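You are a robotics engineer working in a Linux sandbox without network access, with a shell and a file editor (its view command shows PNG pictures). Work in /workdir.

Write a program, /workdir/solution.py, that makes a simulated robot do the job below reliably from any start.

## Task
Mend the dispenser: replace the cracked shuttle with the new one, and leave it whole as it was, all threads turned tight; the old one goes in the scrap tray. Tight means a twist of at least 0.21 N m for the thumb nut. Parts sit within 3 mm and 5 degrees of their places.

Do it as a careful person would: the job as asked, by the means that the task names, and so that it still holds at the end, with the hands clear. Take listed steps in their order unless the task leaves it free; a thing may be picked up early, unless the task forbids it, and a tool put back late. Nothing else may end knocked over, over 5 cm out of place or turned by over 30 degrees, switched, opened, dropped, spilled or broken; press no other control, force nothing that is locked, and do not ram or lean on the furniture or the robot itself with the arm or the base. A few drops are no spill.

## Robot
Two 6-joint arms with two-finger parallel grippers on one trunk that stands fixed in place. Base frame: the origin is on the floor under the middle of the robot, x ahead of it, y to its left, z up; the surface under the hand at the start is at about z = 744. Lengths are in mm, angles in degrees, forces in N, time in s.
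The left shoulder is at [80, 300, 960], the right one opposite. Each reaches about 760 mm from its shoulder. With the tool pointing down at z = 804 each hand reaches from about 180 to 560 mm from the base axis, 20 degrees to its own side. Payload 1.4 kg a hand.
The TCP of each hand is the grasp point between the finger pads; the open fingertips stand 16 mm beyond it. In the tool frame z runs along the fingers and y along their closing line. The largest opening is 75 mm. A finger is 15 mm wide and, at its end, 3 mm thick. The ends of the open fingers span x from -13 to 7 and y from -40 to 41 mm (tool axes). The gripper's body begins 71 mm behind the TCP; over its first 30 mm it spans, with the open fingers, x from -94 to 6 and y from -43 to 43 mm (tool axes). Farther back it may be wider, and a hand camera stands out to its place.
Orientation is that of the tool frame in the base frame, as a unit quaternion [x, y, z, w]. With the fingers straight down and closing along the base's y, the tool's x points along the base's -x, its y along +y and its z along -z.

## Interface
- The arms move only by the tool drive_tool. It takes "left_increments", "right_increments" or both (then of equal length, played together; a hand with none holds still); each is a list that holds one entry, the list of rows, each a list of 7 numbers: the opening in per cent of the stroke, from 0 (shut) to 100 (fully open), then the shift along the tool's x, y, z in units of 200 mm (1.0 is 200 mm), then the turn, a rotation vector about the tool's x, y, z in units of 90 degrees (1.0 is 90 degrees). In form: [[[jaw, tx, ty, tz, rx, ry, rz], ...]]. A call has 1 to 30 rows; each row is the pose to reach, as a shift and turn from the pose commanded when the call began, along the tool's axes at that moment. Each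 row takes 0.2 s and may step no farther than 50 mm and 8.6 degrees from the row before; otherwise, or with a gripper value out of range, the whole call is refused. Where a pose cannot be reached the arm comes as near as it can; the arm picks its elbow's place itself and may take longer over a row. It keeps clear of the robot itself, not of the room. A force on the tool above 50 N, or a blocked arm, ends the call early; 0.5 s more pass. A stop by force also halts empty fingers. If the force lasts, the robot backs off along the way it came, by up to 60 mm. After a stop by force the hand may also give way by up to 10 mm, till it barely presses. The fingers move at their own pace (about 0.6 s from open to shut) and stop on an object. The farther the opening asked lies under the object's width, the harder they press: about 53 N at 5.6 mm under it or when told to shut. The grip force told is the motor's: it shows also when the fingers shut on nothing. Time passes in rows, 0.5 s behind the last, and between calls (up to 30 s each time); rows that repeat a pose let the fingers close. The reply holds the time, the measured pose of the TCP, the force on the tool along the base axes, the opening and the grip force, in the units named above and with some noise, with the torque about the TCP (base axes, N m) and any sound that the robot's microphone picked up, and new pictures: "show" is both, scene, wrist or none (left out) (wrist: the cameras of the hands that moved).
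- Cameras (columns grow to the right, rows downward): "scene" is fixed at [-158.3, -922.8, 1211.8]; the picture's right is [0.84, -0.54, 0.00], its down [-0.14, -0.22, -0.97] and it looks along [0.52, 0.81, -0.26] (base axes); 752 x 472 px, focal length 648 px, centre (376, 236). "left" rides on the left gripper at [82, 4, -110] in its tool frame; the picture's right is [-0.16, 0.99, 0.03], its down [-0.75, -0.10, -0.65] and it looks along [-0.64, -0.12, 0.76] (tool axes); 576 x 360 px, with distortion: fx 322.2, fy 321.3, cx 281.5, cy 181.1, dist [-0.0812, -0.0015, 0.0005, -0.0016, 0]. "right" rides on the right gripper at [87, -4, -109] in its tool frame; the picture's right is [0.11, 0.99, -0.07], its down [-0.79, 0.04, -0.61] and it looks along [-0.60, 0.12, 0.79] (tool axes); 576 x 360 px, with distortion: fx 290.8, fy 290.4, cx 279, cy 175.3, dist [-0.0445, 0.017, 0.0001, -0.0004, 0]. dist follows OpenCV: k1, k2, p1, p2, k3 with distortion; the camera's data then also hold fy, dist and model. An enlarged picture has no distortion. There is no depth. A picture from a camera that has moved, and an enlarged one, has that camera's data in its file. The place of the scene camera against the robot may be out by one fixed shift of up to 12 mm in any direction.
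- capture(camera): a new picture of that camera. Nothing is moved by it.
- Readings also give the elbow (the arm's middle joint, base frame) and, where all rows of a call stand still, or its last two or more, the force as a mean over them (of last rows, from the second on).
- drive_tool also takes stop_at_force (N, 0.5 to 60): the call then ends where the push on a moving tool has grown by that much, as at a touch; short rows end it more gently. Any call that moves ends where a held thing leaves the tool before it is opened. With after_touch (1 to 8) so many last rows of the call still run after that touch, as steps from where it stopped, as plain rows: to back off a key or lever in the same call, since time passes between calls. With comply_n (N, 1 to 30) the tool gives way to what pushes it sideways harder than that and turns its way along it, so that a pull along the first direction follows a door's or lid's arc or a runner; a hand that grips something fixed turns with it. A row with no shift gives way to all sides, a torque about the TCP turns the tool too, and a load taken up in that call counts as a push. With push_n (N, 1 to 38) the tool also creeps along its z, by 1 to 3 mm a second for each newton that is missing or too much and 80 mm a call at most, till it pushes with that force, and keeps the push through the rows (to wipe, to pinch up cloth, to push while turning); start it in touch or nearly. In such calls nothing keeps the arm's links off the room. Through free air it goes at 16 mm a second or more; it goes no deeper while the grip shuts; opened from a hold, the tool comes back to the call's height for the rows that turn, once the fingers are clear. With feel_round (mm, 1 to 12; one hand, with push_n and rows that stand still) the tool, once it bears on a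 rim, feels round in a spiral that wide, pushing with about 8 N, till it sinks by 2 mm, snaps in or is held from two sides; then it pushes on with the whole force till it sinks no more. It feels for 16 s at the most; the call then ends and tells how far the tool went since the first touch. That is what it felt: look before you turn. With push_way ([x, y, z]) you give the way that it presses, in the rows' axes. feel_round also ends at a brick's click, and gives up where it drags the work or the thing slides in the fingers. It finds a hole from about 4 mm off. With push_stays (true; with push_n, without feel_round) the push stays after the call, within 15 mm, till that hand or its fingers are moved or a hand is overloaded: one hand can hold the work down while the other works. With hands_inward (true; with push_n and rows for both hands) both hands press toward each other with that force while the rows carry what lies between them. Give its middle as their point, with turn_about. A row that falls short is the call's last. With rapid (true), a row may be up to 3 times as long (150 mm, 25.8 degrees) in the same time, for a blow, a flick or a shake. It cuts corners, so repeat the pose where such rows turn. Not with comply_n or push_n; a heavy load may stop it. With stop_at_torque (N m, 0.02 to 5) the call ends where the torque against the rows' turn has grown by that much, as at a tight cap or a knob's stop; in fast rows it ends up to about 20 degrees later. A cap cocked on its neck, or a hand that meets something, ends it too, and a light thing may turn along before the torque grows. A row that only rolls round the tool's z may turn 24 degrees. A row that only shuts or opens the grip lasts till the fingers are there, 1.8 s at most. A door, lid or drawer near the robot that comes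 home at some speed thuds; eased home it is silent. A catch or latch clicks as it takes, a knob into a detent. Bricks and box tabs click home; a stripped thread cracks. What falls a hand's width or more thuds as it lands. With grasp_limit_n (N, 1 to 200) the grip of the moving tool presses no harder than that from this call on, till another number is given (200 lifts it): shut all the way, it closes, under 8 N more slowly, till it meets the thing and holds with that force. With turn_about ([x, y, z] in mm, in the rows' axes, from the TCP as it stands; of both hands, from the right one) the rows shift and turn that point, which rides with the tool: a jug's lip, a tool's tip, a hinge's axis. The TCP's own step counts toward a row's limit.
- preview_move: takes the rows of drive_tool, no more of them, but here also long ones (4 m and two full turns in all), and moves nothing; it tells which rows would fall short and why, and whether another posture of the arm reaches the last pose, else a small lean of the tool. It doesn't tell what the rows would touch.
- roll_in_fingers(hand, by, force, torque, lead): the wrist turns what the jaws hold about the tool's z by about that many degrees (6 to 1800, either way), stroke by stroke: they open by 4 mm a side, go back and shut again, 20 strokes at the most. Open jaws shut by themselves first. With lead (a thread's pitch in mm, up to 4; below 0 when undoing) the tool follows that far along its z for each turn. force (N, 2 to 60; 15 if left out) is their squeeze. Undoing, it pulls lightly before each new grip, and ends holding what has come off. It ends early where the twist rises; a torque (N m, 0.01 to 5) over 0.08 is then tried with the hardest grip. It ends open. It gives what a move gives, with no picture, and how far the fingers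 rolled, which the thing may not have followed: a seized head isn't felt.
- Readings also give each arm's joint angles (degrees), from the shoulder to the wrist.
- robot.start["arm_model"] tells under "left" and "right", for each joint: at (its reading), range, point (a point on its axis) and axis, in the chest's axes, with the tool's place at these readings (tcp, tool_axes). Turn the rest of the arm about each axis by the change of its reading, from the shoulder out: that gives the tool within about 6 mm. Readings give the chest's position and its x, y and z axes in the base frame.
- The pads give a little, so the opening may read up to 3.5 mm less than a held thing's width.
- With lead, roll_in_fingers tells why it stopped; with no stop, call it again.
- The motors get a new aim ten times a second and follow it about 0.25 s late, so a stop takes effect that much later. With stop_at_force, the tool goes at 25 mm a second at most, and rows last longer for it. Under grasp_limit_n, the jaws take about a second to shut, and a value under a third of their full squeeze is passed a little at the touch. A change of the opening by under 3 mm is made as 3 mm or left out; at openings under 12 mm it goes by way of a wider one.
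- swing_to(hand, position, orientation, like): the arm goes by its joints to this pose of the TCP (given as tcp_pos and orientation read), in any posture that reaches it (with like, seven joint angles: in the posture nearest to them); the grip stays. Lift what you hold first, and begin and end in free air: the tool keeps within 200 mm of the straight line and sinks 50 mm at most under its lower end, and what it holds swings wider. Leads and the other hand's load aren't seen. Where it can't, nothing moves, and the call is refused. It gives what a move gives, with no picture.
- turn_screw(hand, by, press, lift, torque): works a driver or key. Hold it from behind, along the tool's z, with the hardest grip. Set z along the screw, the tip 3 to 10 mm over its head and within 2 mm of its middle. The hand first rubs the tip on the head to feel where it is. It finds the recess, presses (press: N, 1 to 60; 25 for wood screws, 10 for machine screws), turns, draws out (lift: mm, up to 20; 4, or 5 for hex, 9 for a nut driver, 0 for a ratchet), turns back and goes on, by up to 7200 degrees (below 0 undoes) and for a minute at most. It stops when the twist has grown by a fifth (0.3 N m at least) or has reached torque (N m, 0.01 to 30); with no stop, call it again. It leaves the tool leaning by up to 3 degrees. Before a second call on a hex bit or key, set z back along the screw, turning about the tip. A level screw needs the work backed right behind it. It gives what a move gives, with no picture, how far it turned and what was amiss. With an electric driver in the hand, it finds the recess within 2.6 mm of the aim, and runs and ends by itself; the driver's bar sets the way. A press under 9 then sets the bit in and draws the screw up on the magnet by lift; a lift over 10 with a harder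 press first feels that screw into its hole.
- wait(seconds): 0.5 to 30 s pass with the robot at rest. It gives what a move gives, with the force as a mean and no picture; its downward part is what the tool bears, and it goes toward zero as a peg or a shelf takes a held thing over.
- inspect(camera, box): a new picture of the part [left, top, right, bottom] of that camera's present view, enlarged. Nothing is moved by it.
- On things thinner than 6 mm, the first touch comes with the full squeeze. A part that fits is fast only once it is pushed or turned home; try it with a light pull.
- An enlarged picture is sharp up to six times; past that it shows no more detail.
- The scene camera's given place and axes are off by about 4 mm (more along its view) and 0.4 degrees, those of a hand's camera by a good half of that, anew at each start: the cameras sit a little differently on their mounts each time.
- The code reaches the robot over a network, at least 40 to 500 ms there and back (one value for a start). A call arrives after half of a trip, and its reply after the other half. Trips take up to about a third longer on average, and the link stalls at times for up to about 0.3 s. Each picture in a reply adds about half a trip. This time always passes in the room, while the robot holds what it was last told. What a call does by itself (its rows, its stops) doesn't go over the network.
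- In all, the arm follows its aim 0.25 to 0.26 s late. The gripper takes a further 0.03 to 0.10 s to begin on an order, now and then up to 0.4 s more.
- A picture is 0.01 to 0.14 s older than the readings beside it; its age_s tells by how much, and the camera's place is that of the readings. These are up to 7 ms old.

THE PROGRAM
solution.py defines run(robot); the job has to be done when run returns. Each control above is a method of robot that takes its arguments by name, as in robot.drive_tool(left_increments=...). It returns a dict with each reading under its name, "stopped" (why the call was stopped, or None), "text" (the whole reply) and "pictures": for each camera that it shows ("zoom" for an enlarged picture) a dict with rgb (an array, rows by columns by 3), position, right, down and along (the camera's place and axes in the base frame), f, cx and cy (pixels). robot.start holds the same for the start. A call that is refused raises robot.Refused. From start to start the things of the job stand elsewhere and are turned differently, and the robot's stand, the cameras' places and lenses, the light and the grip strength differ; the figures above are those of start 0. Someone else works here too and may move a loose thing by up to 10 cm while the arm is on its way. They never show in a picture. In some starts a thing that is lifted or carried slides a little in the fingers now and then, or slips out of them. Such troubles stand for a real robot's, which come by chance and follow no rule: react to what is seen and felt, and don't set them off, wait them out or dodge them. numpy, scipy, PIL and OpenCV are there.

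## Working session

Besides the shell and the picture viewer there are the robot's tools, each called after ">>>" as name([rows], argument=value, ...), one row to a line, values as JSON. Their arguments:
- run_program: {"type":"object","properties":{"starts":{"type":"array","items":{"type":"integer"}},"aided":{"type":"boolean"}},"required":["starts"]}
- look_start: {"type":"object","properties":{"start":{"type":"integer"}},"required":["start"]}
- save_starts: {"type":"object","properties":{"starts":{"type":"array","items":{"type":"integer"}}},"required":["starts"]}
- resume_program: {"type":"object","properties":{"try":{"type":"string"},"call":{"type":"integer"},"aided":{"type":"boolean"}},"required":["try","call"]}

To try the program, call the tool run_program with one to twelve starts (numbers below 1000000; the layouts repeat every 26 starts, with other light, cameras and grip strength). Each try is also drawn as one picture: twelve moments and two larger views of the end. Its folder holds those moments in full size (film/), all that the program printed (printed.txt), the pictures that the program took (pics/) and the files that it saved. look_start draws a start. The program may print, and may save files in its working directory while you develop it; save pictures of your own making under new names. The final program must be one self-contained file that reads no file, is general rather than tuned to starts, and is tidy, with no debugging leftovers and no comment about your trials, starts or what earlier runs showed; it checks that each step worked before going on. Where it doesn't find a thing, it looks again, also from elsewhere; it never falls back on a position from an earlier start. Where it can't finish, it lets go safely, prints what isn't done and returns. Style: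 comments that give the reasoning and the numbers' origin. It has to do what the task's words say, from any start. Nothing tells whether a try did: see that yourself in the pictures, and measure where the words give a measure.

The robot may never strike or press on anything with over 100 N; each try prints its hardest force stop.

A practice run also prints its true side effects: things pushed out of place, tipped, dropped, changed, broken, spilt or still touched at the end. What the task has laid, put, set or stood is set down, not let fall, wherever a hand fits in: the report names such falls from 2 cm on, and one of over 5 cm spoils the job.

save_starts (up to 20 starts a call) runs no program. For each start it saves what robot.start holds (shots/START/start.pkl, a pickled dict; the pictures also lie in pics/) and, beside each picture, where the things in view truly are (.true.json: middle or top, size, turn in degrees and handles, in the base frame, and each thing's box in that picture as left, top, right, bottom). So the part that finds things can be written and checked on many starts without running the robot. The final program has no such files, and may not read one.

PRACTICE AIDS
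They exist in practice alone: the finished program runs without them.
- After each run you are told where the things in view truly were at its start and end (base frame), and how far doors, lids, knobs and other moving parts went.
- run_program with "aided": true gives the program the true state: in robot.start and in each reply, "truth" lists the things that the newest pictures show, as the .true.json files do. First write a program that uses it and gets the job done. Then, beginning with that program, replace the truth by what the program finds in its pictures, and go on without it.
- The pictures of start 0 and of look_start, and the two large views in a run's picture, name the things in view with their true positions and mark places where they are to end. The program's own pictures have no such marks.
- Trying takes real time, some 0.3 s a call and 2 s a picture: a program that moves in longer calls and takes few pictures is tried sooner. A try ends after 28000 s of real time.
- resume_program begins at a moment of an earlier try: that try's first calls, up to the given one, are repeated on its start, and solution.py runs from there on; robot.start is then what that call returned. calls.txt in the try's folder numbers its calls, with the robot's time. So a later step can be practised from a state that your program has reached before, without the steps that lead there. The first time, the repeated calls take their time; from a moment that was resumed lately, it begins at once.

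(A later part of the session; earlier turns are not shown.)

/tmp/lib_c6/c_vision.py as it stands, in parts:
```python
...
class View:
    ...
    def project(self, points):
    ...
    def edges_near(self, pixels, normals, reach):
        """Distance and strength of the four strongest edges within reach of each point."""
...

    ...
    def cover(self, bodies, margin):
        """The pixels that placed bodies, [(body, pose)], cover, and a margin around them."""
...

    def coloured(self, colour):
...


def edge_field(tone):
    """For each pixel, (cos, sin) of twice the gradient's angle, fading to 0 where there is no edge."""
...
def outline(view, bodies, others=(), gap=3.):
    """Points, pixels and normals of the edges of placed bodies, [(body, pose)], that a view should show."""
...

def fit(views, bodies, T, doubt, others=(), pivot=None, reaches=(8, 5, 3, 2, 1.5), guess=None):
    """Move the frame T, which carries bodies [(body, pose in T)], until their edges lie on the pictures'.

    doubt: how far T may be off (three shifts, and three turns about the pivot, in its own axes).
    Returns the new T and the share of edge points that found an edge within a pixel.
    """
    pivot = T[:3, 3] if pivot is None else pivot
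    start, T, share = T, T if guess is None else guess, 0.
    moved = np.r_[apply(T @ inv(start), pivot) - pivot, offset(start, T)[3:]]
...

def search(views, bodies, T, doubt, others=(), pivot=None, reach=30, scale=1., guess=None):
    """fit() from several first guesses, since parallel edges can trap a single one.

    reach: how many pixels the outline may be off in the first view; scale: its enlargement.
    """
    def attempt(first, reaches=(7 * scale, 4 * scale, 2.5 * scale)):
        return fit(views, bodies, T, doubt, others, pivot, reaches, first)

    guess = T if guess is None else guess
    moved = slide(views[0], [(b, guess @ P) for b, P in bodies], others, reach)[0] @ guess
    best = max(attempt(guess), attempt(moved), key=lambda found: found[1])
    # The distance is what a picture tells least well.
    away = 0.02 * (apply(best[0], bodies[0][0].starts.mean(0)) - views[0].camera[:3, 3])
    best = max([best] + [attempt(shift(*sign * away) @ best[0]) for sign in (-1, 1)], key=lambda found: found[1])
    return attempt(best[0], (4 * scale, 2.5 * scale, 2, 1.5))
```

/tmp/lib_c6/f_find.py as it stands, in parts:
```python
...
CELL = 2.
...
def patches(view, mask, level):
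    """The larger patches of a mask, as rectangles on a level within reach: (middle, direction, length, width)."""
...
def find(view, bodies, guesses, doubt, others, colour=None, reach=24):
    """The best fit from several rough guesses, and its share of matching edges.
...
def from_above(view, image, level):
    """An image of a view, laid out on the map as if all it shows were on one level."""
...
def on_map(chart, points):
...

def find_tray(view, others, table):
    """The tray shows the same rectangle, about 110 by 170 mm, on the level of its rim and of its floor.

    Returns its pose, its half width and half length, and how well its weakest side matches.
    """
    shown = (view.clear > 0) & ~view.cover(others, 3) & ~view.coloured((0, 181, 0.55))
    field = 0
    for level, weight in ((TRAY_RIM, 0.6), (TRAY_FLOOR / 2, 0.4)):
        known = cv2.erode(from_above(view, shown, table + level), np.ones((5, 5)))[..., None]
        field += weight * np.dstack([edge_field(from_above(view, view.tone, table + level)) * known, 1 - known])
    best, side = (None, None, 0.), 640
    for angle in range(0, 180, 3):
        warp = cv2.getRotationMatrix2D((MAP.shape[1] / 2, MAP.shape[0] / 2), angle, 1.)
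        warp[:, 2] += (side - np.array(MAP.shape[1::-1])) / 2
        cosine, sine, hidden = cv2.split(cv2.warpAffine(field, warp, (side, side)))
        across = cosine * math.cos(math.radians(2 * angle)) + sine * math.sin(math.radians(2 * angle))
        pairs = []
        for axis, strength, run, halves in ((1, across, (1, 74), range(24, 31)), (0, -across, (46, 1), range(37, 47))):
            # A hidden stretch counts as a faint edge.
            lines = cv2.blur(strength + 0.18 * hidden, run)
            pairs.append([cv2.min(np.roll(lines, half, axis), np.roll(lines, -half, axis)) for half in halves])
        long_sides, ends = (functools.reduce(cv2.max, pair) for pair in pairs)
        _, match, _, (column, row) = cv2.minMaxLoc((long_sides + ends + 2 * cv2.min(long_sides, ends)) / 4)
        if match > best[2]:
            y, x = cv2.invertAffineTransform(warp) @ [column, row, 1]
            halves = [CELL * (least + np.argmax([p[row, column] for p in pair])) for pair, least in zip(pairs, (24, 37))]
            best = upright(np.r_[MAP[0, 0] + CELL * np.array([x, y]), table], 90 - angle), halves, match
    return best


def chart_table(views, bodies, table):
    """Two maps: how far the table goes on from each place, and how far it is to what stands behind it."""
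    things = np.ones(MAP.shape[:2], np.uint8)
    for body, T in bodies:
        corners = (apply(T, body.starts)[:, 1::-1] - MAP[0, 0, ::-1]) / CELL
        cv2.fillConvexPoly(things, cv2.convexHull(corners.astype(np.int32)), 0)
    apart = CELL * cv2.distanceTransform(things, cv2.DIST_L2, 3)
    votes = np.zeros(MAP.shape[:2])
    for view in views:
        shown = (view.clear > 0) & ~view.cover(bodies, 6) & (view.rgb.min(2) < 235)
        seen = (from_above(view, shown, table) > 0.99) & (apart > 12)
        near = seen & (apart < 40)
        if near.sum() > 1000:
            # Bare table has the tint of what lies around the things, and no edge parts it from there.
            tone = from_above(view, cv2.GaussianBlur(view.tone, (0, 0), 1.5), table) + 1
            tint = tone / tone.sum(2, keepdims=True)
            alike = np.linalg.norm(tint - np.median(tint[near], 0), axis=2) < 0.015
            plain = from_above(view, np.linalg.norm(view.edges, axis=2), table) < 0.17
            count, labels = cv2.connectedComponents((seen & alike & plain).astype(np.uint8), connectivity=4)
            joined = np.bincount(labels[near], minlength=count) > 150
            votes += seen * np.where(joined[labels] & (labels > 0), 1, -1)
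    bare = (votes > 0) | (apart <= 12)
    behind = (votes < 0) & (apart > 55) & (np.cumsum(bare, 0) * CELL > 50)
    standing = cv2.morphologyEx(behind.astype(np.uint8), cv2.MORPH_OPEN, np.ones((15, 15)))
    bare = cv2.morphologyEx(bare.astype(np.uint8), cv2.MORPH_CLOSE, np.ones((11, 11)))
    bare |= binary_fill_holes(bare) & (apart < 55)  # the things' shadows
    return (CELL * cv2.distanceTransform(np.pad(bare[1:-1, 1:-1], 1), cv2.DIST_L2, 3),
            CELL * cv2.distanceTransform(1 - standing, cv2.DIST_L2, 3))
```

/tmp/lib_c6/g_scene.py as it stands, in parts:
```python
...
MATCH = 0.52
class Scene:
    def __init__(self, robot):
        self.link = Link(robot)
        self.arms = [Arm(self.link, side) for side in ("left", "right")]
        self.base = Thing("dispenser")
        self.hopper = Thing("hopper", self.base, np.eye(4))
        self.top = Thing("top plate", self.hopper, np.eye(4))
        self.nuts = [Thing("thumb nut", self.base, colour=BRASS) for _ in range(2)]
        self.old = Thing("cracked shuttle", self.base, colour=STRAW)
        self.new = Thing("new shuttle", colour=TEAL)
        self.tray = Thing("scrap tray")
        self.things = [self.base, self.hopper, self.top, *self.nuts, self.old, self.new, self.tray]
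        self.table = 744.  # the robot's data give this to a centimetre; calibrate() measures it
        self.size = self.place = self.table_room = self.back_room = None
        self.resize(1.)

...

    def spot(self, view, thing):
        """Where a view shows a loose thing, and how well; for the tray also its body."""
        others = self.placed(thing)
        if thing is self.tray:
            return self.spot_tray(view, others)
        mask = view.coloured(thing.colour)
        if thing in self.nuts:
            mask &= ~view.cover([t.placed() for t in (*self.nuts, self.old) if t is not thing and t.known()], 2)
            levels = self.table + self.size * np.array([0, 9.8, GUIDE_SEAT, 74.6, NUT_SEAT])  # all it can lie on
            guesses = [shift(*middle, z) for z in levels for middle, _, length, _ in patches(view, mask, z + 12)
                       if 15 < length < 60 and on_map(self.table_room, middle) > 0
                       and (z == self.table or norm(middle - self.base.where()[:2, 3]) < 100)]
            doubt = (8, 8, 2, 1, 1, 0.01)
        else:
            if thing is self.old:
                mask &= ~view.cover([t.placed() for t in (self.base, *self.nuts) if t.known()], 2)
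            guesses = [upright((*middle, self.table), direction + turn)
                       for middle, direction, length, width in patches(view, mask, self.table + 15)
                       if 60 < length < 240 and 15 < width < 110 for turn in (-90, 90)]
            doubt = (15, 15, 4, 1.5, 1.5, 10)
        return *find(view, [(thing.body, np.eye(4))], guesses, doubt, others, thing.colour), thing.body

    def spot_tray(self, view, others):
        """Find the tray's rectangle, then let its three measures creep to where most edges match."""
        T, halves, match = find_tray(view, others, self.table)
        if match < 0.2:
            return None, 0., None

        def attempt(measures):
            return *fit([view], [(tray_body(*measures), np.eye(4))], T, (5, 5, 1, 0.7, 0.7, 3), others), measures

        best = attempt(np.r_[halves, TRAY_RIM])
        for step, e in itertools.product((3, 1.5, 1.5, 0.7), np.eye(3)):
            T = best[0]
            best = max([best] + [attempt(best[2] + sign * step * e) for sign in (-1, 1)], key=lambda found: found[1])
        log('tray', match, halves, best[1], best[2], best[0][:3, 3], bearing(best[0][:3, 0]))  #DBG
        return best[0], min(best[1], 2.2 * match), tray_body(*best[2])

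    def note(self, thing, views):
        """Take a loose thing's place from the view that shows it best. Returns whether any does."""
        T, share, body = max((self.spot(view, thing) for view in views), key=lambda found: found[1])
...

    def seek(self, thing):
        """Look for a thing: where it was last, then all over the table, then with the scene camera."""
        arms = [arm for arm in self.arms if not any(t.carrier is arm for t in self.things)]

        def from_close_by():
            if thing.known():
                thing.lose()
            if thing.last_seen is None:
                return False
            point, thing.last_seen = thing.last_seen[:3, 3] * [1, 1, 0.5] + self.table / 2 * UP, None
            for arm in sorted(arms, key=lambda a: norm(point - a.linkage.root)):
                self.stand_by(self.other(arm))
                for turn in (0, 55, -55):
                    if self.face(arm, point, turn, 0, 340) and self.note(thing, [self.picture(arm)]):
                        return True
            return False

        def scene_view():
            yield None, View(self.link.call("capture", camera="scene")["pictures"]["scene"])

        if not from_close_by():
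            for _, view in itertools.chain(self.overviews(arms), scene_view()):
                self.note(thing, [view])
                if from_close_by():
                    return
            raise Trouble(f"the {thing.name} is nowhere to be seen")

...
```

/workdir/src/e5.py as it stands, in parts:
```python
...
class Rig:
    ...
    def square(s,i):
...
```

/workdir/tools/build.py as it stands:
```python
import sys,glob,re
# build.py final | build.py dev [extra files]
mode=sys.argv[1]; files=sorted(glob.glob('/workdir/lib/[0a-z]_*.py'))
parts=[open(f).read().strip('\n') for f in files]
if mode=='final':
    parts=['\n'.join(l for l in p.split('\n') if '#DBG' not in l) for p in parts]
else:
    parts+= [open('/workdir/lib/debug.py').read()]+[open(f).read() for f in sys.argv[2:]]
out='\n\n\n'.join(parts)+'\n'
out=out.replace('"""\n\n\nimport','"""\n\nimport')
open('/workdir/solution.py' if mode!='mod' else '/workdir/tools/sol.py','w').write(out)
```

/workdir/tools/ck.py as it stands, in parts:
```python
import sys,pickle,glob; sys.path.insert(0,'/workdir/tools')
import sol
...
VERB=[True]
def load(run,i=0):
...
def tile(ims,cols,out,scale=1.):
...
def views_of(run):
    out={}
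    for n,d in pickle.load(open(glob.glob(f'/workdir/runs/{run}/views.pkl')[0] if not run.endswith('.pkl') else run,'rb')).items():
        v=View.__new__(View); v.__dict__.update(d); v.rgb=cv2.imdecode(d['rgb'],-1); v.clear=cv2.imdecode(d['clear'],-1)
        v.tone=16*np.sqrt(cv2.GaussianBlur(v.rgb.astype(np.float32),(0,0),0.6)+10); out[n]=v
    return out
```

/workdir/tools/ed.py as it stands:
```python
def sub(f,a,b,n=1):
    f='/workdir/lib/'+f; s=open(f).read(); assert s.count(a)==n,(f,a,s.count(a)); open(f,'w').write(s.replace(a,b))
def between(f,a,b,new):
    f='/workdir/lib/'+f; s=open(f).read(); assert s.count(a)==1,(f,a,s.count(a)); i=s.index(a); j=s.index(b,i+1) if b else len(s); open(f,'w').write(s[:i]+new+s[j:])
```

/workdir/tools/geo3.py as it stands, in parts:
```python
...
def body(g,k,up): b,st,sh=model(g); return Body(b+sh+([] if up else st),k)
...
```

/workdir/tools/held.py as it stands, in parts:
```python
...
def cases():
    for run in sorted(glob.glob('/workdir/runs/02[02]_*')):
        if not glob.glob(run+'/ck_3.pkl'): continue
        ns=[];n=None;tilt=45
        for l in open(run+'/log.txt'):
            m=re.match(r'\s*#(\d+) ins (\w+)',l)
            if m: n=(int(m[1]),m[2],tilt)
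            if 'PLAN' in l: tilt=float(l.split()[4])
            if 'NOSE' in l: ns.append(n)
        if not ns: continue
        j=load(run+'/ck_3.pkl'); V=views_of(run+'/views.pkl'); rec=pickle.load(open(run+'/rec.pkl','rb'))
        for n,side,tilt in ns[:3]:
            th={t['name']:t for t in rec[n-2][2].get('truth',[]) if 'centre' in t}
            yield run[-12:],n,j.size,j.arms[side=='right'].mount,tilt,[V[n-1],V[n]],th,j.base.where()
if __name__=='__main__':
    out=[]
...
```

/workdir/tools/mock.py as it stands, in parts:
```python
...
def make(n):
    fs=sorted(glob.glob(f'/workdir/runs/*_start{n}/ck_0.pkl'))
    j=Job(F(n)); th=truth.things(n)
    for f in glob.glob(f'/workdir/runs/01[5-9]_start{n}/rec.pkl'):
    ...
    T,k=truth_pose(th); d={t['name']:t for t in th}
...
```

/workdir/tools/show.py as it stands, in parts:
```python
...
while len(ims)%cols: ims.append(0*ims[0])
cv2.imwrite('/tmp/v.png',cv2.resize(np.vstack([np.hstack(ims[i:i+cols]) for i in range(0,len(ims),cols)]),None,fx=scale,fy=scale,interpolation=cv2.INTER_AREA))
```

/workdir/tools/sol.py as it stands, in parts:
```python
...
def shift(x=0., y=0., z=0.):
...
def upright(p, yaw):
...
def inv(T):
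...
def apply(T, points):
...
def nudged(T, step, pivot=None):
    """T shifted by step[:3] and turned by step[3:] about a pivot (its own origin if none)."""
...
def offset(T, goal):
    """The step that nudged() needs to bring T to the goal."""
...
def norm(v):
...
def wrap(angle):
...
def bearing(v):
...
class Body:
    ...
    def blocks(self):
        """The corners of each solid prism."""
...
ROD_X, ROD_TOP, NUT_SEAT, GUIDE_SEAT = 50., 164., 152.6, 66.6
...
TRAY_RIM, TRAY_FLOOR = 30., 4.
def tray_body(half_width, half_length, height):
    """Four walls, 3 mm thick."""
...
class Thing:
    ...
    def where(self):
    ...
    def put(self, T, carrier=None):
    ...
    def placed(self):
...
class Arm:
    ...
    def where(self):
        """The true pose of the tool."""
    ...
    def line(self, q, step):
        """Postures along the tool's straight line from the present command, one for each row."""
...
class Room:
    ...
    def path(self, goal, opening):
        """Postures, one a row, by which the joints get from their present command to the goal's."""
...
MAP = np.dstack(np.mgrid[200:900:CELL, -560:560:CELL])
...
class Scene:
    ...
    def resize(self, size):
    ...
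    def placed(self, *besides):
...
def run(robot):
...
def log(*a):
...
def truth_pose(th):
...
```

```bash
cd /workdir && cat > /tmp/e.py <<'E'
import sys; sys.path.insert(0,'tools')
from ed import *
between('c_vision.py','def fit(views','def search(','''def edge_terms(view, bodies, others, reach):
    """The outline's points, the pixels by which a mm of shift moves each across its edge, and the edges near them."""
    points, pixels, normals = outline(view, bodies, others)
    if not len(points):
        return points, points, np.zeros((0, 4)), np.zeros((0, 4))
    rate = np.stack([((view.project(points + 0.1 * e) - pixels) * normals).sum(1) for e in np.eye(3)], 1) * 10
    return points, rate, *view.edges_near(pixels, normals, reach)


def toward_edges(terms, reach, stiffness, moved):
    """One step of a fit, and the share of points that then have an edge within a pixel.

    terms: for each view (the points' rates by the unknowns, the edges' distances, their strengths).
    stiffness draws the unknowns back from where they have moved.
    """
    J, place, height = map(np.vstack, zip(*terms))
    step = np.zeros(len(moved))
    if len(J) < 12:
        return step, 0.
    # Each point is drawn to all edges near it, less and less widely, so that stray edges lose their pull.
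    for width in np.maximum(0.5 * reach * 0.85 ** np.arange(6), 0.5):
        miss = place - (J @ step)[:, None]
        pull = np.minimum(height, 15) * np.exp(-0.5 * (miss / width) ** 2)
        total = pull.sum(1) + 1e-9
        # Neighbouring points err alike, so about six of them count as one measurement.
        weight = total / (total + 3) / (6 * width ** 2)
        step += np.linalg.solve(J.T @ (J * weight[:, None]) + stiffness,
                                J.T @ (weight * (pull * miss).sum(1) / total) - stiffness @ (moved + step))
    return step, float(((np.abs(place - (J @ step)[:, None]) < 1) & (height > 3)).any(1).mean())


def fit(views, bodies, T, doubt, others=(), pivot=None, reaches=(8, 5, 3, 2, 1.5), guess=None):
    """Move the frame T, which carries bodies [(body, pose in T)], until their edges lie on the pictures'.

    doubt: how far T may be off (three shifts, and three turns about the pivot, in its own axes).
    Returns the new T and the share of edge points that found an edge within a pixel.
    """
    pivot = T[:3, 3] if pivot is None else pivot
    start, T, share = T, T if guess is None else guess, 0.
    moved = np.r_[apply(T @ inv(start), pivot) - pivot, offset(start, T)[3:]]
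    axes = np.kron(np.eye(2), start[:3, :3])
    for reach in reaches:
        terms = [(np.c_[rate, np.radians(np.cross(points - pivot - moved[:3], rate))], *edges) for points, rate, *edges
                 in (edge_terms(view, [(b, T @ P) for b, P in bodies], others, reach) for view in views)]
        step, share = toward_edges(terms, reach, axes / np.square(doubt) @ axes.T, moved)
        moved += step
        T = nudged(start, moved, pivot)
    return T, share


''')
between('f_find.py','def find_tray(','    best, side =','''def find_tray(views, others, table):
    """The tray shows the same rectangle, about 110 by 170 mm, on the level of its rim and of its floor.

    Returns its pose, its half width and half length, and how well its weakest side matches.
    """
    field = 0
    for level, weight in ((TRAY_RIM, 0.6), (TRAY_FLOOR / 2, 0.4)):
        edges = seen = 0
        for view in views:
            shown = (view.clear > 0) & ~view.cover(others, 3) & ~view.coloured((0, 181, 0.55))
            known = cv2.erode(from_above(view, shown, table + level), np.ones((5, 5)))[..., None]
            edges, seen = edges + edge_field(from_above(view, view.tone, table + level)) * known, seen + known
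        field += weight * np.dstack([edges / np.maximum(seen, 1), 1 - np.minimum(seen, 1)])
''')
sub('f_find.py','def chart_table(','''def fit_tray(views, T, halves, others):
    """Fit the tray's pose and its three measures. Each view may be off by a shift of its own.

    Returns the pose, the share of matching edges, and the tray's body.
    """
    # Unknowns: x, y, yaw, half width, half length, height, then the views' shifts.
    usual = np.r_[T[:2, 3], bearing(T[:3, 0]), 54, 84, TRAY_RIM, np.zeros(3 * len(views))]
    doubt = np.r_[10, 10, 5, 5, 8, 1.5, [1.5] * 3 * len(views)]
    x, share = np.r_[usual[:3], halves, usual[5:]], 0.
    for reach in (6, 5, 4, 3, 2, 1.5):
        terms = []
        for view, own in zip(views, np.eye(len(views))):
            P = upright(np.r_[x[:2], T[2, 3]] + own @ x[6:].reshape(-1, 3), x[2])
            points, rate, *edges = edge_terms(view, [(tray_body(*x[3:6]), P)], others, reach)
            terms.append((np.c_[rate[:, :2], np.radians(np.cross(points - P[:3, 3], rate))[:, 2],
                                rate @ P[:3, :3] * apply(inv(P), points) / x[3:6], np.kron(own, rate)], *edges))
        step, share = toward_edges(terms, reach, np.diag(doubt ** -2.), x - usual)
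        x += step
    return upright(np.r_[x[:2], T[2, 3]], x[2]), share, tray_body(*x[3:6])


def chart_table(''')
E
python3 /tmp/e.py; python3 tools/build.py mod; cat > tools/tray.py <<'E'
import sys,re,time; sys.path.insert(0,'/workdir/tools')
from ck import *
from multiprocessing import Pool
cv2.setNumThreads(1)
def case(run):
    j=load(run+'/ck_0.pkl'); V=views_of(run+'/views.pkl'); rec=pickle.load(open(run+'/rec.pkl','rb'))
    n0=[int(l.split()[3]) for l in open(run+'/log.txt') if 'CHECKPOINT 0' in l][0]
    tr=[t for r in rec[:n0] for t in r[2].get('truth',[]) if 'tray' in t['name'] and 'centre' in t][-1]
    return j,[v for n,v in sorted(V.items()) if n<=n0],tr
def one(run):
    try: j,views,tr=case(run)
    except Exception as e: return ''
    out=run[-12:].replace('start','')
    for vs in (views,views[:4]):
        others=j.placed(j.tray); T,h,m=find_tray(vs,others,j.table); T,s,b=fit_tray(vs,T,h,others)
        size=np.ptp(np.vstack(b.blocks()),axis=0)
        out+=f" | m{m:.2f} s{s:.2f} "+','.join(str(int(round(x))) for x in np.r_[T[:2,3]-tr['centre'][:2],wrap(2*(bearing(T[:3,0])-tr['yaw']))/2,size-tr['size']])
    return out
if __name__=='__main__':
    runs=[r for r in sorted(glob.glob('/workdir/runs/0[12]*')) if glob.glob(r+'/ck_0.pkl') and glob.glob(r+'/views.pkl')]
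    runs=list({r.split('start')[1]:r for r in runs}.values())
    t=time.time()
    with Pool(2) as p: print('\n'.join(o for o in p.map(one,runs) if o))
    print(time.time()-t)
E
python3 tools/tray.py
```

```text
/016_10 | m0.37 s0.86 2,19,2,0,-3,-2 | m0.37 s0.56 -2,12,8,-9,0,-1
/016_13 | m0.23 s0.66 -3,6,1,0,0,-2 | m0.21 s0.59 29,16,5,0,8,2
/016_14 | m0.38 s0.78 -9,4,1,0,-2,-2 | m0.40 s0.83 -10,2,1,0,-2,-1
/016_15 | m0.36 s0.66 -2,-2,-1,14,-1,0 | m0.36 s0.73 2,-1,-1,19,0,-4
/016_16 | m0.29 s0.71 0,7,1,12,-1,-3 | m0.32 s0.76 -10,5,1,10,-9,-1
/016_17 | m0.32 s0.77 -8,-1,0,0,-1,-3 | m0.31 s0.79 -15,-3,0,-2,-5,-3
s/018_0 | m0.41 s0.90 13,13,2,1,-2,-2 | m0.46 s0.80 12,24,2,-19,1,-4
/018_19 | m0.29 s0.87 -6,4,-1,-18,-1,-2 | m0.39 s0.72 -13,10,-2,-5,-4,3
s/018_3 | m0.38 s0.91 19,12,1,1,-1,-2 | m0.38 s0.66 14,33,1,-1,2,-4
s/018_7 | m0.30 s0.82 -5,4,0,-2,-2,-1 | m0.37 s0.75 -10,-5,0,16,-4,-1
/019_12 | m0.37 s0.80 -4,10,2,-8,1,-3 | m0.37 s0.71 -8,-3,1,18,1,-2
/019_18 | m0.33 s0.85 -1,1,0,-1,-1,-2 | m0.34 s0.87 -1,0,0,-1,0,-3
/019_20 | m0.35 s0.66 6,6,0,18,-2,-1 | m0.41 s0.75 2,-10,0,13,-3,-1
/019_22 | m0.38 s0.89 -1,-11,-1,-1,-2,-1 | m0.36 s0.93 -1,-10,-1,-1,-2,-1
/019_25 | m0.31 s0.91 1,4,1,0,-1,-2 | m0.31 s0.91 -3,3,1,0,-5,-1
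s/019_5 | m0.27 s0.66 -26,1,0,14,-6,-1 | m0.33 s0.87 -29,-8,0,-2,-9,-1
020_105 | m0.24 s0.89 6,17,3,0,-4,-2 | m0.27 s0.59 -8,18,3,8,-7,5
020_106 | m0.32 s0.90 -5,-22,-2,1,-1,-2 | m0.37 s0.71 -8,-17,-2,13,-4,-1
020_107 | m0.34 s0.89 20,9,1,-1,4,-5 | m0.36 s0.82 18,4,1,-12,-2,0
022_108 | m0.30 s0.78 5,10,1,-15,-1,-1 | m0.38 s0.81 5,12,1,-18,-2,-1
020_109 | m0.30 s0.87 -18,-5,0,0,-3,-2 | m0.30 s0.87 -24,-8,0,-1,-7,-1
022_110 | m0.37 s0.74 1,13,1,-15,-1,-2 | m0.44 s0.73 -1,13,1,-14,-5,-1
022_112 | m0.33 s0.86 7,7,1,0,-2,-1 | m0.37 s0.66 3,-1,1,16,0,-1
020_113 | m0.35 s0.53 9,28,1,2,-1,0 | m0.37 s0.92 7,10,1,0,0,0
020_114 | m0.39 s0.82 4,20,2,1,-3,-2 | m0.40 s0.73 1,11,2,-19,-5,-1
020_115 | m0.31 s0.81 5,-1,0,0,-1,-3 | m0.33 s0.81 1,-1,0,-1,-4,-2
022_116 | m0.36 s0.89 -6,6,1,0,0,-2 | m0.36 s0.84 -8,5,1,0,-4,-2
020_117 | m0.37 s0.88 -4,10,2,0,0,-2 | m0.35 s0.87 -5,12,1,-2,-2,-2
022_111 | m0.30 s0.90 -5,3,0,-1,-1,-1 | m0.37 s0.96 -6,3,0,0,-3,-1
022_118 | m0.38 s0.70 -11,6,1,-4,-1,-4 | m0.38 s0.67 -15,3,1,-14,-5,-1
022_119 | m0.35 s0.61 2,0,-1,17,-4,-3 | m0.34 s0.67 0,-2,-1,14,-4,-3
022_120 | m0.29 s0.85 1,15,2,0,2,-3 | m0.30 s0.81 -9,13,2,-1,-9,-1
022_121 | m0.33 s0.82 -6,-2,0,-1,-1,-1 | m0.32 s0.81 -9,-3,0,-1,0,-3
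022_122 | m0.32 s0.87 0,2,0,-1,-1,-1 | m0.34 s0.90 0,1,0,-1,0,-2
022_123 | m0.33 s0.87 -5,-6,-1,1,-1,-2 | m0.33 s0.59 -11,-20,-1,-4,-2,1
022_124 | m0.33 s0.85 5,-2,0,0,-1,-2 | m0.39 s0.68 3,-9,0,15,-3,-1
84.8994951248169
```

```bash
cd /workdir && cat > /tmp/t.py <<'E'
import sys; sys.path.insert(0,'/workdir/tools')
from tray import *
ims=[]
for r in ('016_start15','018_start19','019_start20','022_start108','022_start110','022_start119'):
    j,views,tr=case('/workdir/runs/'+r); others=j.placed(j.tray)
    T,h,m=find_tray(views,others,j.table)
    row=[]
    for level in (30,2):
        e=s=c=0
        for view in views:
            shown=(view.clear>0)&~view.cover(others,3)&~view.coloured((0,181,0.55))
            k=cv2.erode(from_above(view,shown,j.table+level),np.ones((5,5)))[...,None]
            e=e+edge_field(from_above(view,view.tone,j.table+level))*k; s=s+k; c=c+from_above(view,view.rgb,j.table+level)*k
        a,b=((T[:2,3]-MAP[0,0])/2).astype(int)
        f=lambda im: cv2.resize(np.pad(im,((70,70),(70,70),(0,0)))[a:a+140,b:b+140],None,fx=1.6,fy=1.6)[::-1,::-1].clip(0,255).astype(np.uint8)
        if level==30: row.append(f(c/np.maximum(s,1))); print(r,s[a,b],2*np.array(h),tr['size'])
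        row.append(f(np.repeat(np.linalg.norm(e/np.maximum(s,1),axis=2)[...,None],3,2)*500))
    ims.append(np.vstack(row))
tile(ims,6,'/tmp/v.png')
E
python3 /tmp/t.py
```

```text
016_start15 [10.] [120. 164.] [110.0, 163.0, 30.0]
018_start19 [6.] [100. 168.] [112.0, 172.0, 29.0]
019_start20 [7.79] [116. 172.] [102.0, 174.0, 30.0]
022_start108 [7.] [112. 160.] [119.0, 166.0, 28.0]
022_start110 [4.] [108. 176.] [117.0, 177.0, 29.0]
022_start119 [10.] [120. 160.] [110.0, 163.0, 30.0]
```

View /tmp/v.png

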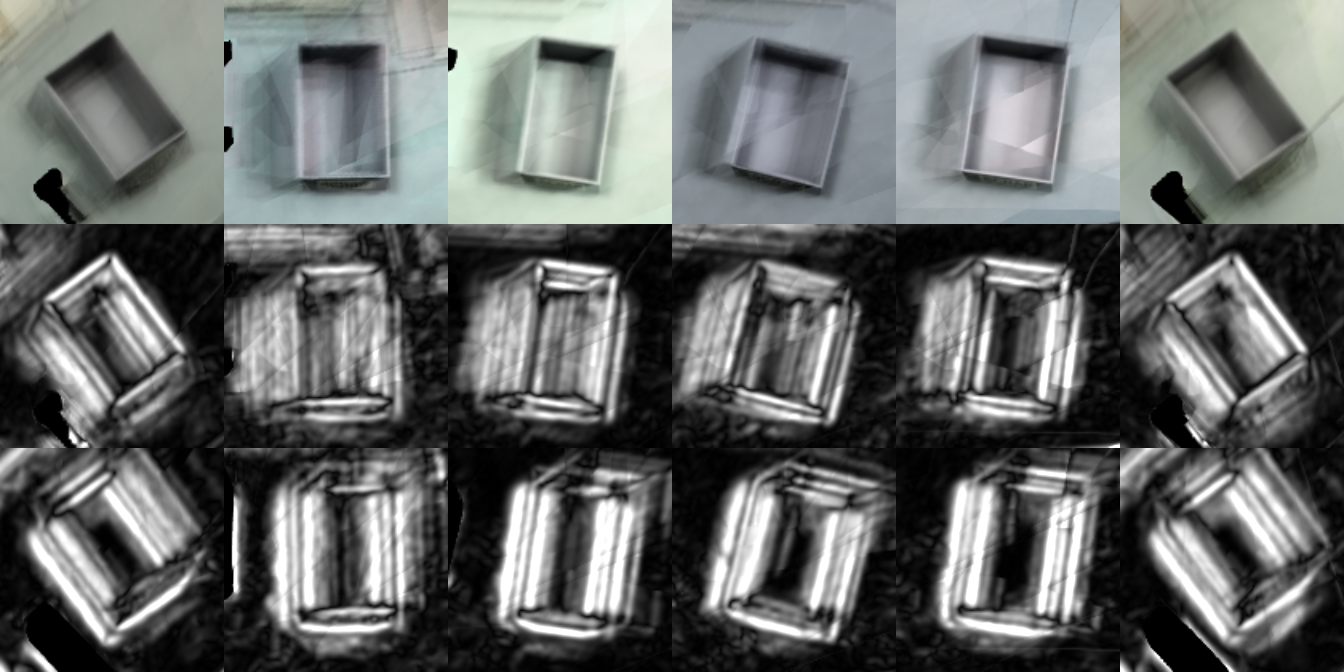

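```bash
cd /workdir && cat > /tmp/e.py <<'E'
import sys; sys.path.insert(0,'tools')
from ed import *
between('f_find.py','def find_tray(','def fit_tray(','''def find_tray(views, others, table):
    """The tray's rim is a thin bright rectangle of about 110 by 170 mm. Laid out on its level, all views agree on it.

    Returns its pose, its half width and half length, and how well its weakest sides match.
    """
    bright = seen = 0
    for view in views:
        shown = (view.clear > 0) & ~view.cover(others, 3) & ~view.coloured((0, 181, 0.55))
        known = cv2.erode(from_above(view, shown, table + TRAY_RIM), np.ones((5, 5)))
        grey = from_above(view, view.tone.mean(2), table + TRAY_RIM)
        bright += known * np.tanh((cv2.GaussianBlur(grey, (0, 0), 0.8) - cv2.GaussianBlur(grey, (0, 0), 1.6)) / 2)
        seen += known
    # A hidden stretch counts as a faint line.
    field, best, side = (bright + 0.15 * (seen < 1)) / np.maximum(seen, 1), (None, None, 0.), 640
    for angle in range(0, 180, 2):
        warp = cv2.getRotationMatrix2D((MAP.shape[1] / 2, MAP.shape[0] / 2), angle, 1.)
        warp[:, 2] += (side - np.array(MAP.shape[1::-1])) / 2
        turned, pairs = cv2.warpAffine(field.astype(np.float32), warp, (side, side)), []
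        for axis, run, halves in ((1, (1, 74), np.arange(23, 32)), (0, (46, 1), np.arange(36, 48))):
            # The 2 x 2 widening lets the sides lie an odd number of cells apart, too.
            lines = cv2.dilate(cv2.blur(turned, run), np.ones((2, 2)))
            pairs.append([cv2.min(np.roll(lines, half, axis), np.roll(lines, -half, axis)) for half in halves])
        long_sides, ends = (functools.reduce(cv2.max, pair) for pair in pairs)
        _, match, _, (column, row) = cv2.minMaxLoc((long_sides + ends + 2 * cv2.min(long_sides, ends)) / 4)
        if match > best[2]:
            y, x = cv2.invertAffineTransform(warp) @ [column - 0.5, row - 0.5, 1]
            halves = [least + np.argmax([p[row, column] for p in pair]) for pair, least in zip(pairs, (23, 36))]
            best = upright(np.r_[MAP[0, 0] + CELL * np.array([x, y]), table], 90 - angle), CELL * np.array(halves), match
    return best


''')
E
python3 /tmp/e.py; python3 tools/build.py mod; python3 - <<'E'
s=open('/workdir/tools/tray.py').read()
s=s.replace("    return j,[v","    th=[r[2]['truth'] for r in rec[:n0] if {'dispenser base','top plate'}<={t['name'] for t in r[2].get('truth',[]) if 'centre' in t}][-1]\n    G=j.base.where()@inv(truth_pose(th)[0]); tr=dict(tr,centre=apply(G,tr['centre']),yaw=tr['yaw']+bearing(G[:3,0]))\n    return j,[v").replace("views[:4]","views[:4],views[-1:]")
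open('/workdir/tools/tray.py','w').write(s)
E
python3 tools/tray.py
```

```text
/016_10 | m0.59 s0.85 -2,0,0,0,-3,-2 | m0.70 s0.82 -4,1,0,0,-4,-2 | m0.96 s0.90 -7,-1,0,-1,-5,0
/016_13 | m0.38 s0.27 -295,-221,-86,-11,-17,3 | m0.43 s0.27 -181,-236,74,-18,-3,3 | m0.81 s0.86 -10,-7,0,-4,-6,-1
/016_14 | m0.68 s0.81 -5,-1,0,0,-2,-2 | m0.69 s0.83 -6,-2,0,0,-2,-1 | m0.81 s0.72 -11,-5,0,-5,-3,1
/016_15 | m0.67 s0.90 -3,-1,-1,0,-2,-2 | m0.57 s0.56 -54,371,-83,14,7,1 | m0.97 s0.95 -2,0,-1,0,-2,-2
/016_16 | m0.53 s0.85 -4,1,0,0,-2,-3 | m0.70 s0.67 -32,-6,0,-1,-16,-1 | m0.96 s0.89 -8,-1,0,-1,-5,-2
/016_17 | m0.61 s0.72 -4,-1,-1,-1,-1,-3 | m0.67 s0.79 -11,-4,0,-1,-4,-3 | m0.87 s0.70 -11,-8,-1,-3,-1,-5
s/018_0 | m0.79 s0.90 -2,-1,0,1,-2,-2 | m0.74 s0.86 -2,0,0,2,1,-4 | m0.96 s0.94 -5,-1,0,0,-4,-1
/018_19 | m0.58 s0.95 3,-1,1,0,-1,-2 | m0.81 s0.96 1,0,1,0,-4,-1 | m1.00 s0.98 1,-2,1,0,-1,-1
s/018_3 | m0.86 s0.91 -3,-2,0,1,-1,-2 | m0.91 s0.93 -3,-2,0,1,-2,-1 | m0.93 s0.92 -6,-4,0,0,-4,-1
s/018_7 | m0.52 s0.84 0,-1,0,0,-1,-1 | m0.71 s0.87 -13,2,0,0,-22,-1 | m0.92 s0.82 -4,-2,0,-1,-4,-1
/019_12 | m0.78 s0.90 1,0,1,1,1,-2 | m0.75 s0.89 1,-1,1,0,0,-1 | m0.82 s0.90 -2,-2,1,-1,-1,0
/019_18 | m0.49 s0.85 -3,0,0,-1,-1,-2 | m0.51 s0.61 -13,6,-1,-2,21,-2 | m0.69 s0.86 -5,-2,0,-4,-1,-1
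/019_20 | m0.79 s0.90 -3,0,0,0,-1,-2 | m0.80 s0.89 -5,1,0,0,-3,-1 | m0.99 s0.88 -7,-1,0,-1,-2,-1
/019_22 | m0.63 s0.90 -2,-1,0,-1,-2,-1 | m0.82 s0.93 -1,0,0,-1,-2,-1 | m0.77 s0.92 -3,-3,0,-1,-1,-1
/019_25 | m0.58 s0.73 -20,1,0,0,-11,-2 | m0.69 s0.71 -11,-1,0,-1,7,-1 | m0.99 s0.90 -7,-2,1,-1,-7,-1
s/019_5 | m0.54 s0.88 -1,2,1,-1,1,-2 | m0.63 s0.92 -7,0,1,-1,-8,-1 | m0.91 s0.95 -8,0,1,-2,-8,-2
020_105 | m0.44 s0.88 -4,-1,0,0,-4,-2 | m0.52 s0.88 -10,-2,0,-1,-7,-1 | m0.98 s0.96 -9,-4,0,-1,-7,-1
020_106 | m0.75 s0.90 2,-3,1,1,-1,-2 | m0.78 s0.69 -7,-3,1,1,13,-2 | m1.00 s0.91 -3,-3,1,1,-2,-3
020_107 | m0.80 s0.96 -2,-2,0,1,0,-1 | m0.70 s0.71 -11,-5,0,1,16,-2 | m0.94 s0.94 -2,-4,0,0,-2,-1
022_108 | m0.40 s0.95 -4,-1,0,-1,-1,-1 | m0.68 s0.94 -5,-1,0,-1,-1,-1 | m0.93 s0.83 -16,-4,0,-4,5,2
020_109 | m0.48 s0.80 -2,-2,1,2,-3,-2 | m0.45 s0.75 -5,-6,0,6,-6,-1 | m0.96 s0.95 -8,-1,1,-1,-6,-1
022_110 | m0.64 s0.87 -3,1,0,0,-2,-2 | m0.87 s0.88 -5,1,0,-1,-5,-1 | m0.92 s0.94 -6,0,0,-2,-4,0
022_112 | m0.74 s0.86 -3,-1,-1,0,-2,-1 | m0.64 s0.65 -1,8,0,23,-3,0 | m0.83 s0.81 -6,-3,-1,-1,-5,0
020_113 | m0.51 s0.90 2,0,0,0,-1,-1 | m0.52 s0.89 -9,2,0,0,-23,0 | m0.80 s0.85 -16,1,0,0,-27,0
020_114 | m0.60 s0.82 -2,-1,-1,1,-3,-2 | m0.80 s0.84 -3,0,0,0,-5,-2 | m0.95 s0.79 -1,-2,-1,-1,2,-5
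020_115 | m0.61 s0.69 -12,0,0,0,13,-2 | m0.65 s0.65 -14,0,0,0,11,-2 | m0.79 s0.63 -19,-5,0,-6,10,1
022_116 | m0.76 s0.88 2,0,1,0,0,-2 | m0.77 s0.88 2,0,1,0,0,-2 | m0.85 s0.94 -2,-1,1,0,-1,-1
020_117 | m0.60 s0.88 -2,-1,0,0,0,-2 | m0.59 s0.89 -3,0,0,-2,-2,-2 | m0.81 s0.89 -7,-4,1,-2,-7,-1
022_111 | m0.52 s0.93 1,-1,1,0,-1,-1 | m0.56 s0.90 -11,1,0,0,-24,-1 | m0.85 s0.95 -3,-3,1,-1,-2,-1
022_118 | m0.58 s0.79 -5,-1,0,0,-2,-2 | m0.62 s0.80 -6,-1,0,0,-3,-2 | m0.75 s0.86 -8,-3,0,-2,1,-1
022_119 | m0.66 s0.85 -3,-1,0,0,-3,-2 | m0.53 s0.91 -3,-2,-1,-1,-3,-3 | m0.95 s0.73 -3,-4,-1,-1,-4,-3
022_120 | m0.50 s0.87 -3,1,0,0,1,-3 | m0.54 s0.61 -34,-6,0,-1,-14,-1 | m0.97 s0.91 -13,-2,0,-2,-10,0
022_121 | m0.56 s0.77 -4,-1,-1,-1,-1,-2 | m0.57 s0.84 -7,-3,-1,-1,-1,-3 | m0.80 s0.85 -11,-9,-1,0,-6,-2
022_122 | m0.46 s0.87 -3,-1,-1,-1,-1,-1 | m0.57 s0.66 -11,5,-1,-1,18,-2 | m0.62 s0.53 -32,-24,0,-7,-16,-2
022_123 | m0.69 s0.86 2,-1,0,1,-2,-2 | m0.64 s0.71 -2,-5,0,11,-5,-1 | m0.99 s0.93 -2,-2,0,0,-4,-1
022_124 | m0.78 s0.85 -4,1,0,0,-1,-2 | m0.81 s0.82 -4,1,0,-1,-3,-1 | m0.97 s0.77 -10,-1,0,-2,-5,0
94.3539068698883
```

```bash
cd /workdir && cat > /tmp/e.py <<'E'
import sys; sys.path.insert(0,'tools')
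from ed import *
sub('c_vision.py','def toward_edges(','''def evidence(views, body, T, others):
    """How many more of a body's edge points lie on edges than the four in ten that would by chance."""
    terms = (edge_terms(view, [(body, T)], others, 1.5) for view in views)
    return sum((((np.abs(place) < 1) & (height > 3)).any(1) - 0.4).sum() for *_, place, height in terms)


def toward_edges(''')
between('f_find.py','def fit_tray(','    # Unknowns','''def fit_tray(views, T, halves, others):
    """Fit the tray's pose and its three measures. Each view may be off by a shift of its own.

    Returns the pose, the share of matching edges, and half width, half length and height.
    """
''')
sub('f_find.py','share, tray_body(*x[3:6])','share, x[3:6]')
between('g_scene.py','    def spot(self','    def seek(','''    def spot(self, view, thing):
        """Where a view shows a loose nut or shuttle, and how well."""
        mask = view.coloured(thing.colour)
        if thing in self.nuts:
            mask &= ~view.cover([t.placed() for t in (*self.nuts, self.old) if t is not thing and t.known()], 2)
            levels = self.table + self.size * np.array([0, 9.8, GUIDE_SEAT, 74.6, NUT_SEAT])  # all it can lie on
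            guesses = [shift(*middle, z) for z in levels for middle, _, length, _ in patches(view, mask, z + 12)
                       if 15 < length < 60 and on_map(self.table_room, middle) > 0
                       and (z == self.table or norm(middle - self.base.where()[:2, 3]) < 100)]
            doubt = (8, 8, 2, 1, 1, 0.01)
        else:
            if thing is self.old:
                mask &= ~view.cover([t.placed() for t in (self.base, *self.nuts) if t.known()], 2)
            # A patch that a finger cuts short may be either end of the shuttle.
            guesses = [upright((*middle, self.table), direction + turn) @ shift(y=y)
                       for middle, direction, length, width in patches(view, mask, self.table + 15)
                       if 60 < length < 240 and 15 < width < 110 for turn in (-90, 90) for y in (0, -20, 20)]
            doubt = (15, 15, 4, 1.5, 1.5, 10)
        if thing.known() and thing.carrier is None:
            guesses.append(thing.where())
        return find(view, [(thing.body, np.eye(4))], guesses, doubt, self.placed(thing), thing.colour)

    def spot_tray(self, views):
        """A side may have been taken for the floor's edge beside it, so each is also tried farther in and out."""
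        others = self.placed(self.tray)
        T, halves, match = find_tray(views, others, self.table)
        if match < 0.3:
            return None, 0., None
        best = fit_tray(views, T, halves, others)
        for axis, side, step in itertools.product(np.eye(2), (-1, 1), (-7, 7)):
            other = fit_tray(views, best[0] @ shift(*side * step * axis), best[2][:2] + step * axis, others)
            best = max(best, other, key=lambda found: found[1])
        log('tray', match, halves, best[1], best[2], best[0][:3, 3], bearing(best[0][:3, 0]))  #DBG
        return best

    def right_way_round(self, views, shuttle, T):
        """A shuttle's knob and stop look much alike, so all views vote on which end is which."""
        others = self.placed(shuttle)

        def votes(P):
            fits = (search([view], [(shuttle.body, np.eye(4))], P, (5, 5, 3, 1, 1, 2), others, reach=8)[0] for view in views)
            return sum(evidence([view], shuttle.body, Q, others) for view, Q in zip(views, fits))

        ways = T, T @ upright((0, 6.5 * self.size, 0), 180)
        self.votes = [votes(P) for P in ways]; log('votes', self.votes)  #DBG
        return max(ways, key=votes)

    def note(self, thing, views):
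        """Take a loose thing's place from the views. Returns whether they show it well enough."""
        if thing is self.tray:
            T, share, measures = self.spot_tray(views)
        else:
            T, share = max((self.spot(view, thing) for view in views), key=lambda found: found[1])
        log('note', thing.name, share, T if T is None else (T[:3, 3], bearing(T[:3, 0])))  #DBG
        if share < MATCH + 0.08:
            thing.last_seen = T if share > MATCH - 0.1 else thing.last_seen
            return False
        if thing is self.tray:
            thing.body = tray_body(*measures)
        elif thing not in self.nuts:
            T = self.right_way_round(views, thing, T)
        thing.put(upright(T[:3, 3], bearing(T[:3, 0])))
        return True

''')
E
python3 /tmp/e.py; python3 tools/build.py mod; cat > tools/ends.py <<'E'
import sys,re,time; sys.path.insert(0,'/workdir/tools')
from ck import *
from multiprocessing import Pool
cv2.setNumThreads(1); VERB[0]=False; sol.overlay=lambda *a:None
def one(run):
    try:
        j=load(run+'/ck_0.pkl'); V=views_of(run+'/views.pkl'); rec=pickle.load(open(run+'/rec.pkl','rb'))
    except Exception: return ''
    L=list(open(run+'/log.txt')); n0=[int(l.split()[3]) for l in L if 'CHECKPOINT 0' in l][0]
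    th=[r[2]['truth'] for r in rec[:n0] if {'dispenser base','top plate'}<={t['name'] for t in r[2].get('truth',[]) if 'centre' in t}]
    if not th: return ''
    G=j.base.where()@inv(truth_pose(th[-1])[0])
    sets=[[n for n in sorted(V) if n<=n0]]
    for l in L:
        m=re.match(r'\s*#(\d+) cap',l)
        if m: n=int(m[1])
        if 'note new shuttle' in l and n>n0: sets.append([n])
    out=run[-12:].replace('start','').split('/')[-1]; j.new.local=None
    for ns in sets[:4]:
        tr=[t for r in rec[:ns[-1]] for t in r[2].get('truth',[]) if t['name']=='new shuttle' and 'centre' in t][-1]
        ok=j.note(j.new,[V[n] for n in ns])
        if not ok: out+=f' |{ns[0]} no'; continue
        T=j.new.where(); e=apply(T,[0,3.25,0])[:2]-apply(G,tr['centre'])[:2]
        out+=f" |{norm(e):.0f} {wrap(bearing(T[:3,0])-tr['yaw']-bearing(G[:3,0])):.0f}d {max(j.votes):.0f}/{min(j.votes):.0f}"
    return out
if __name__=='__main__':
    runs=[r for r in sorted(glob.glob('/workdir/runs/0[12]*')) if glob.glob(r+'/ck_0.pkl') and glob.glob(r+'/views.pkl')]
    runs=list({r.split('start')[1]:r for r in runs}.values())[-26:]
    t=time.time()
    with Pool(2) as p: print('\n'.join(o for o in p.map(one,runs) if o))
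    print(time.time()-t)
E
python3 tools/ends.py
```

```text
multiprocessing.pool.RemoteTraceback: 
"""
Traceback (most recent call last):
  File "/workdir/tools/ends.py", line 20, in one
    tr=[t for r in rec[:ns[-1]] for t in r[2].get('truth',[]) if t['name']=='new shuttle' and 'centre' in t][-1]
       ~~~~~~~~~~~~~~~~~~~~~~~~~~~~~~~~~~~~~~~~~~~~~~~~~~~~~~~~~~~~~~~~~~~~~~~~~~~~~~~~~~~~~~~~~~~~~~~~~~~~~^^^^
IndexError: list index out of range
"""

The above exception was the direct cause of the following exception:

Traceback (most recent call last):
  File "/workdir/tools/ends.py", line 30, in <module>
    with Pool(2) as p: print('\n'.join(o for o in p.map(one,runs) if o))
                                                  ~~~~~^^^^^^^^^^
IndexError: list index out of range
```

```bash
cd /workdir && sed -i "s/if t\['name'\]=='new shuttle' and 'centre' in t\]\[-1\]/if t['name']=='new shuttle' and 'centre' in t]\n        if not tr: return out+' no truth '+str({t['name'] for r in rec[:ns[-1]] for t in r[2].get('truth',[]) if 'shut' in t['name']})\n        tr=tr[-1]/" tools/ends.py && python3 tools/ends.py
```

```text
019_12 no truth {'shuttle', 'cracked shuttle'}
019_18 no truth {'shuttle', 'cracked shuttle'}
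019_20 no truth {'shuttle', 'cracked shuttle'}
019_22 no truth {'shuttle', 'cracked shuttle'}
019_25 no truth {'shuttle', 'cracked shuttle'}
019_5 no truth {'shuttle', 'cracked shuttle'}
020_105 no truth {'shuttle', 'cracked shuttle'}
020_106 no truth {'shuttle', 'cracked shuttle'}
020_107 no truth {'shuttle', 'cracked shuttle'}
022_108 no truth {'shuttle', 'cracked shuttle'}
020_109 no truth {'shuttle', 'cracked shuttle'}
022_110 no truth {'shuttle', 'cracked shuttle'}
022_112 no truth {'shuttle', 'cracked shuttle'}
020_113 no truth {'shuttle', 'cracked shuttle'}
020_114 no truth {'shuttle', 'cracked shuttle'}
020_115 no truth {'shuttle', 'cracked shuttle'}
022_116 no truth {'shuttle', 'cracked shuttle'}
020_117 no truth {'shuttle', 'cracked shuttle'}
022_111 no truth {'shuttle', 'cracked shuttle'}
022_118 no truth {'shuttle', 'cracked shuttle'}
022_119 no truth {'shuttle', 'cracked shuttle'}
022_120 no truth {'shuttle', 'cracked shuttle'}
022_121 no truth {'shuttle', 'cracked shuttle'}
022_122 no truth {'shuttle', 'cracked shuttle'}
022_123 no truth {'shuttle', 'cracked shuttle'}
022_124 no truth {'shuttle', 'cracked shuttle'}
6.3935558795928955
```

```bash
cd /workdir && sed -i "s/t\['name'\]=='new shuttle'/t['name']=='shuttle'/" tools/ends.py && python3 tools/ends.py
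```

```text
019_12 |3 0d 584/409
019_18 |2 -0d 685/449
019_20 |4 -1d 742/445
019_22 |3 -0d 583/410
019_25 |1 1d 556/408
019_5 |1 -1d 470/348
020_105 |4 -2d 335/230 |3 -1d 102/54 |2 -1d 103/75 |190 no
020_106 |18 3d 452/279 |8 1d 74/32
020_107 |3 -0d 764/527 |1 -1d 99/92
022_108 |10 0d 621/421 |9 -0d 109/63
020_109 |3 1d 440/335 |6 0d 77/51
022_110 |4 -0d 383/275 |3 -1d 85/53 |3 0d 81/34
022_112 |3 -1d 701/490 |4 -1d 109/72 |6 -0d 79/52
020_113 |5 0d 797/544 |7 1d 92/59
020_114 |2 -0d 754/469 |4 0d 126/67 |8 0d 96/61
020_115 |1 -0d 707/454 |4 1d 134/57 |1 0d 69/45
022_116 |2 0d 577/387
020_117 |6 -0d 698/472 |4 0d 108/49 |3 -1d 128/61 |6 -0d 75/61
022_111 |3 -0d 565/435 |4 0d 88/70 |174 no |4 0d 86/55
022_118 |2 -0d 537/373 |4 -0d 101/52 |7 -0d 78/44 |227 no
022_119 |5 0d 683/490 |7 -0d 54/45
022_120 |3 0d 604/407 |3 0d 129/48 |6 -0d 84/71 |270 no
022_121 |5 -0d 654/451
022_122 |3 -0d 803/546
022_123 |5 1d 530/411 |2 1d 95/52 |8 0d 60/56
022_124 |2 -1d 782/499 |2 -1d 106/51 |2 -1d 109/63 |3 -1d 111/44
65.8566563129425
```

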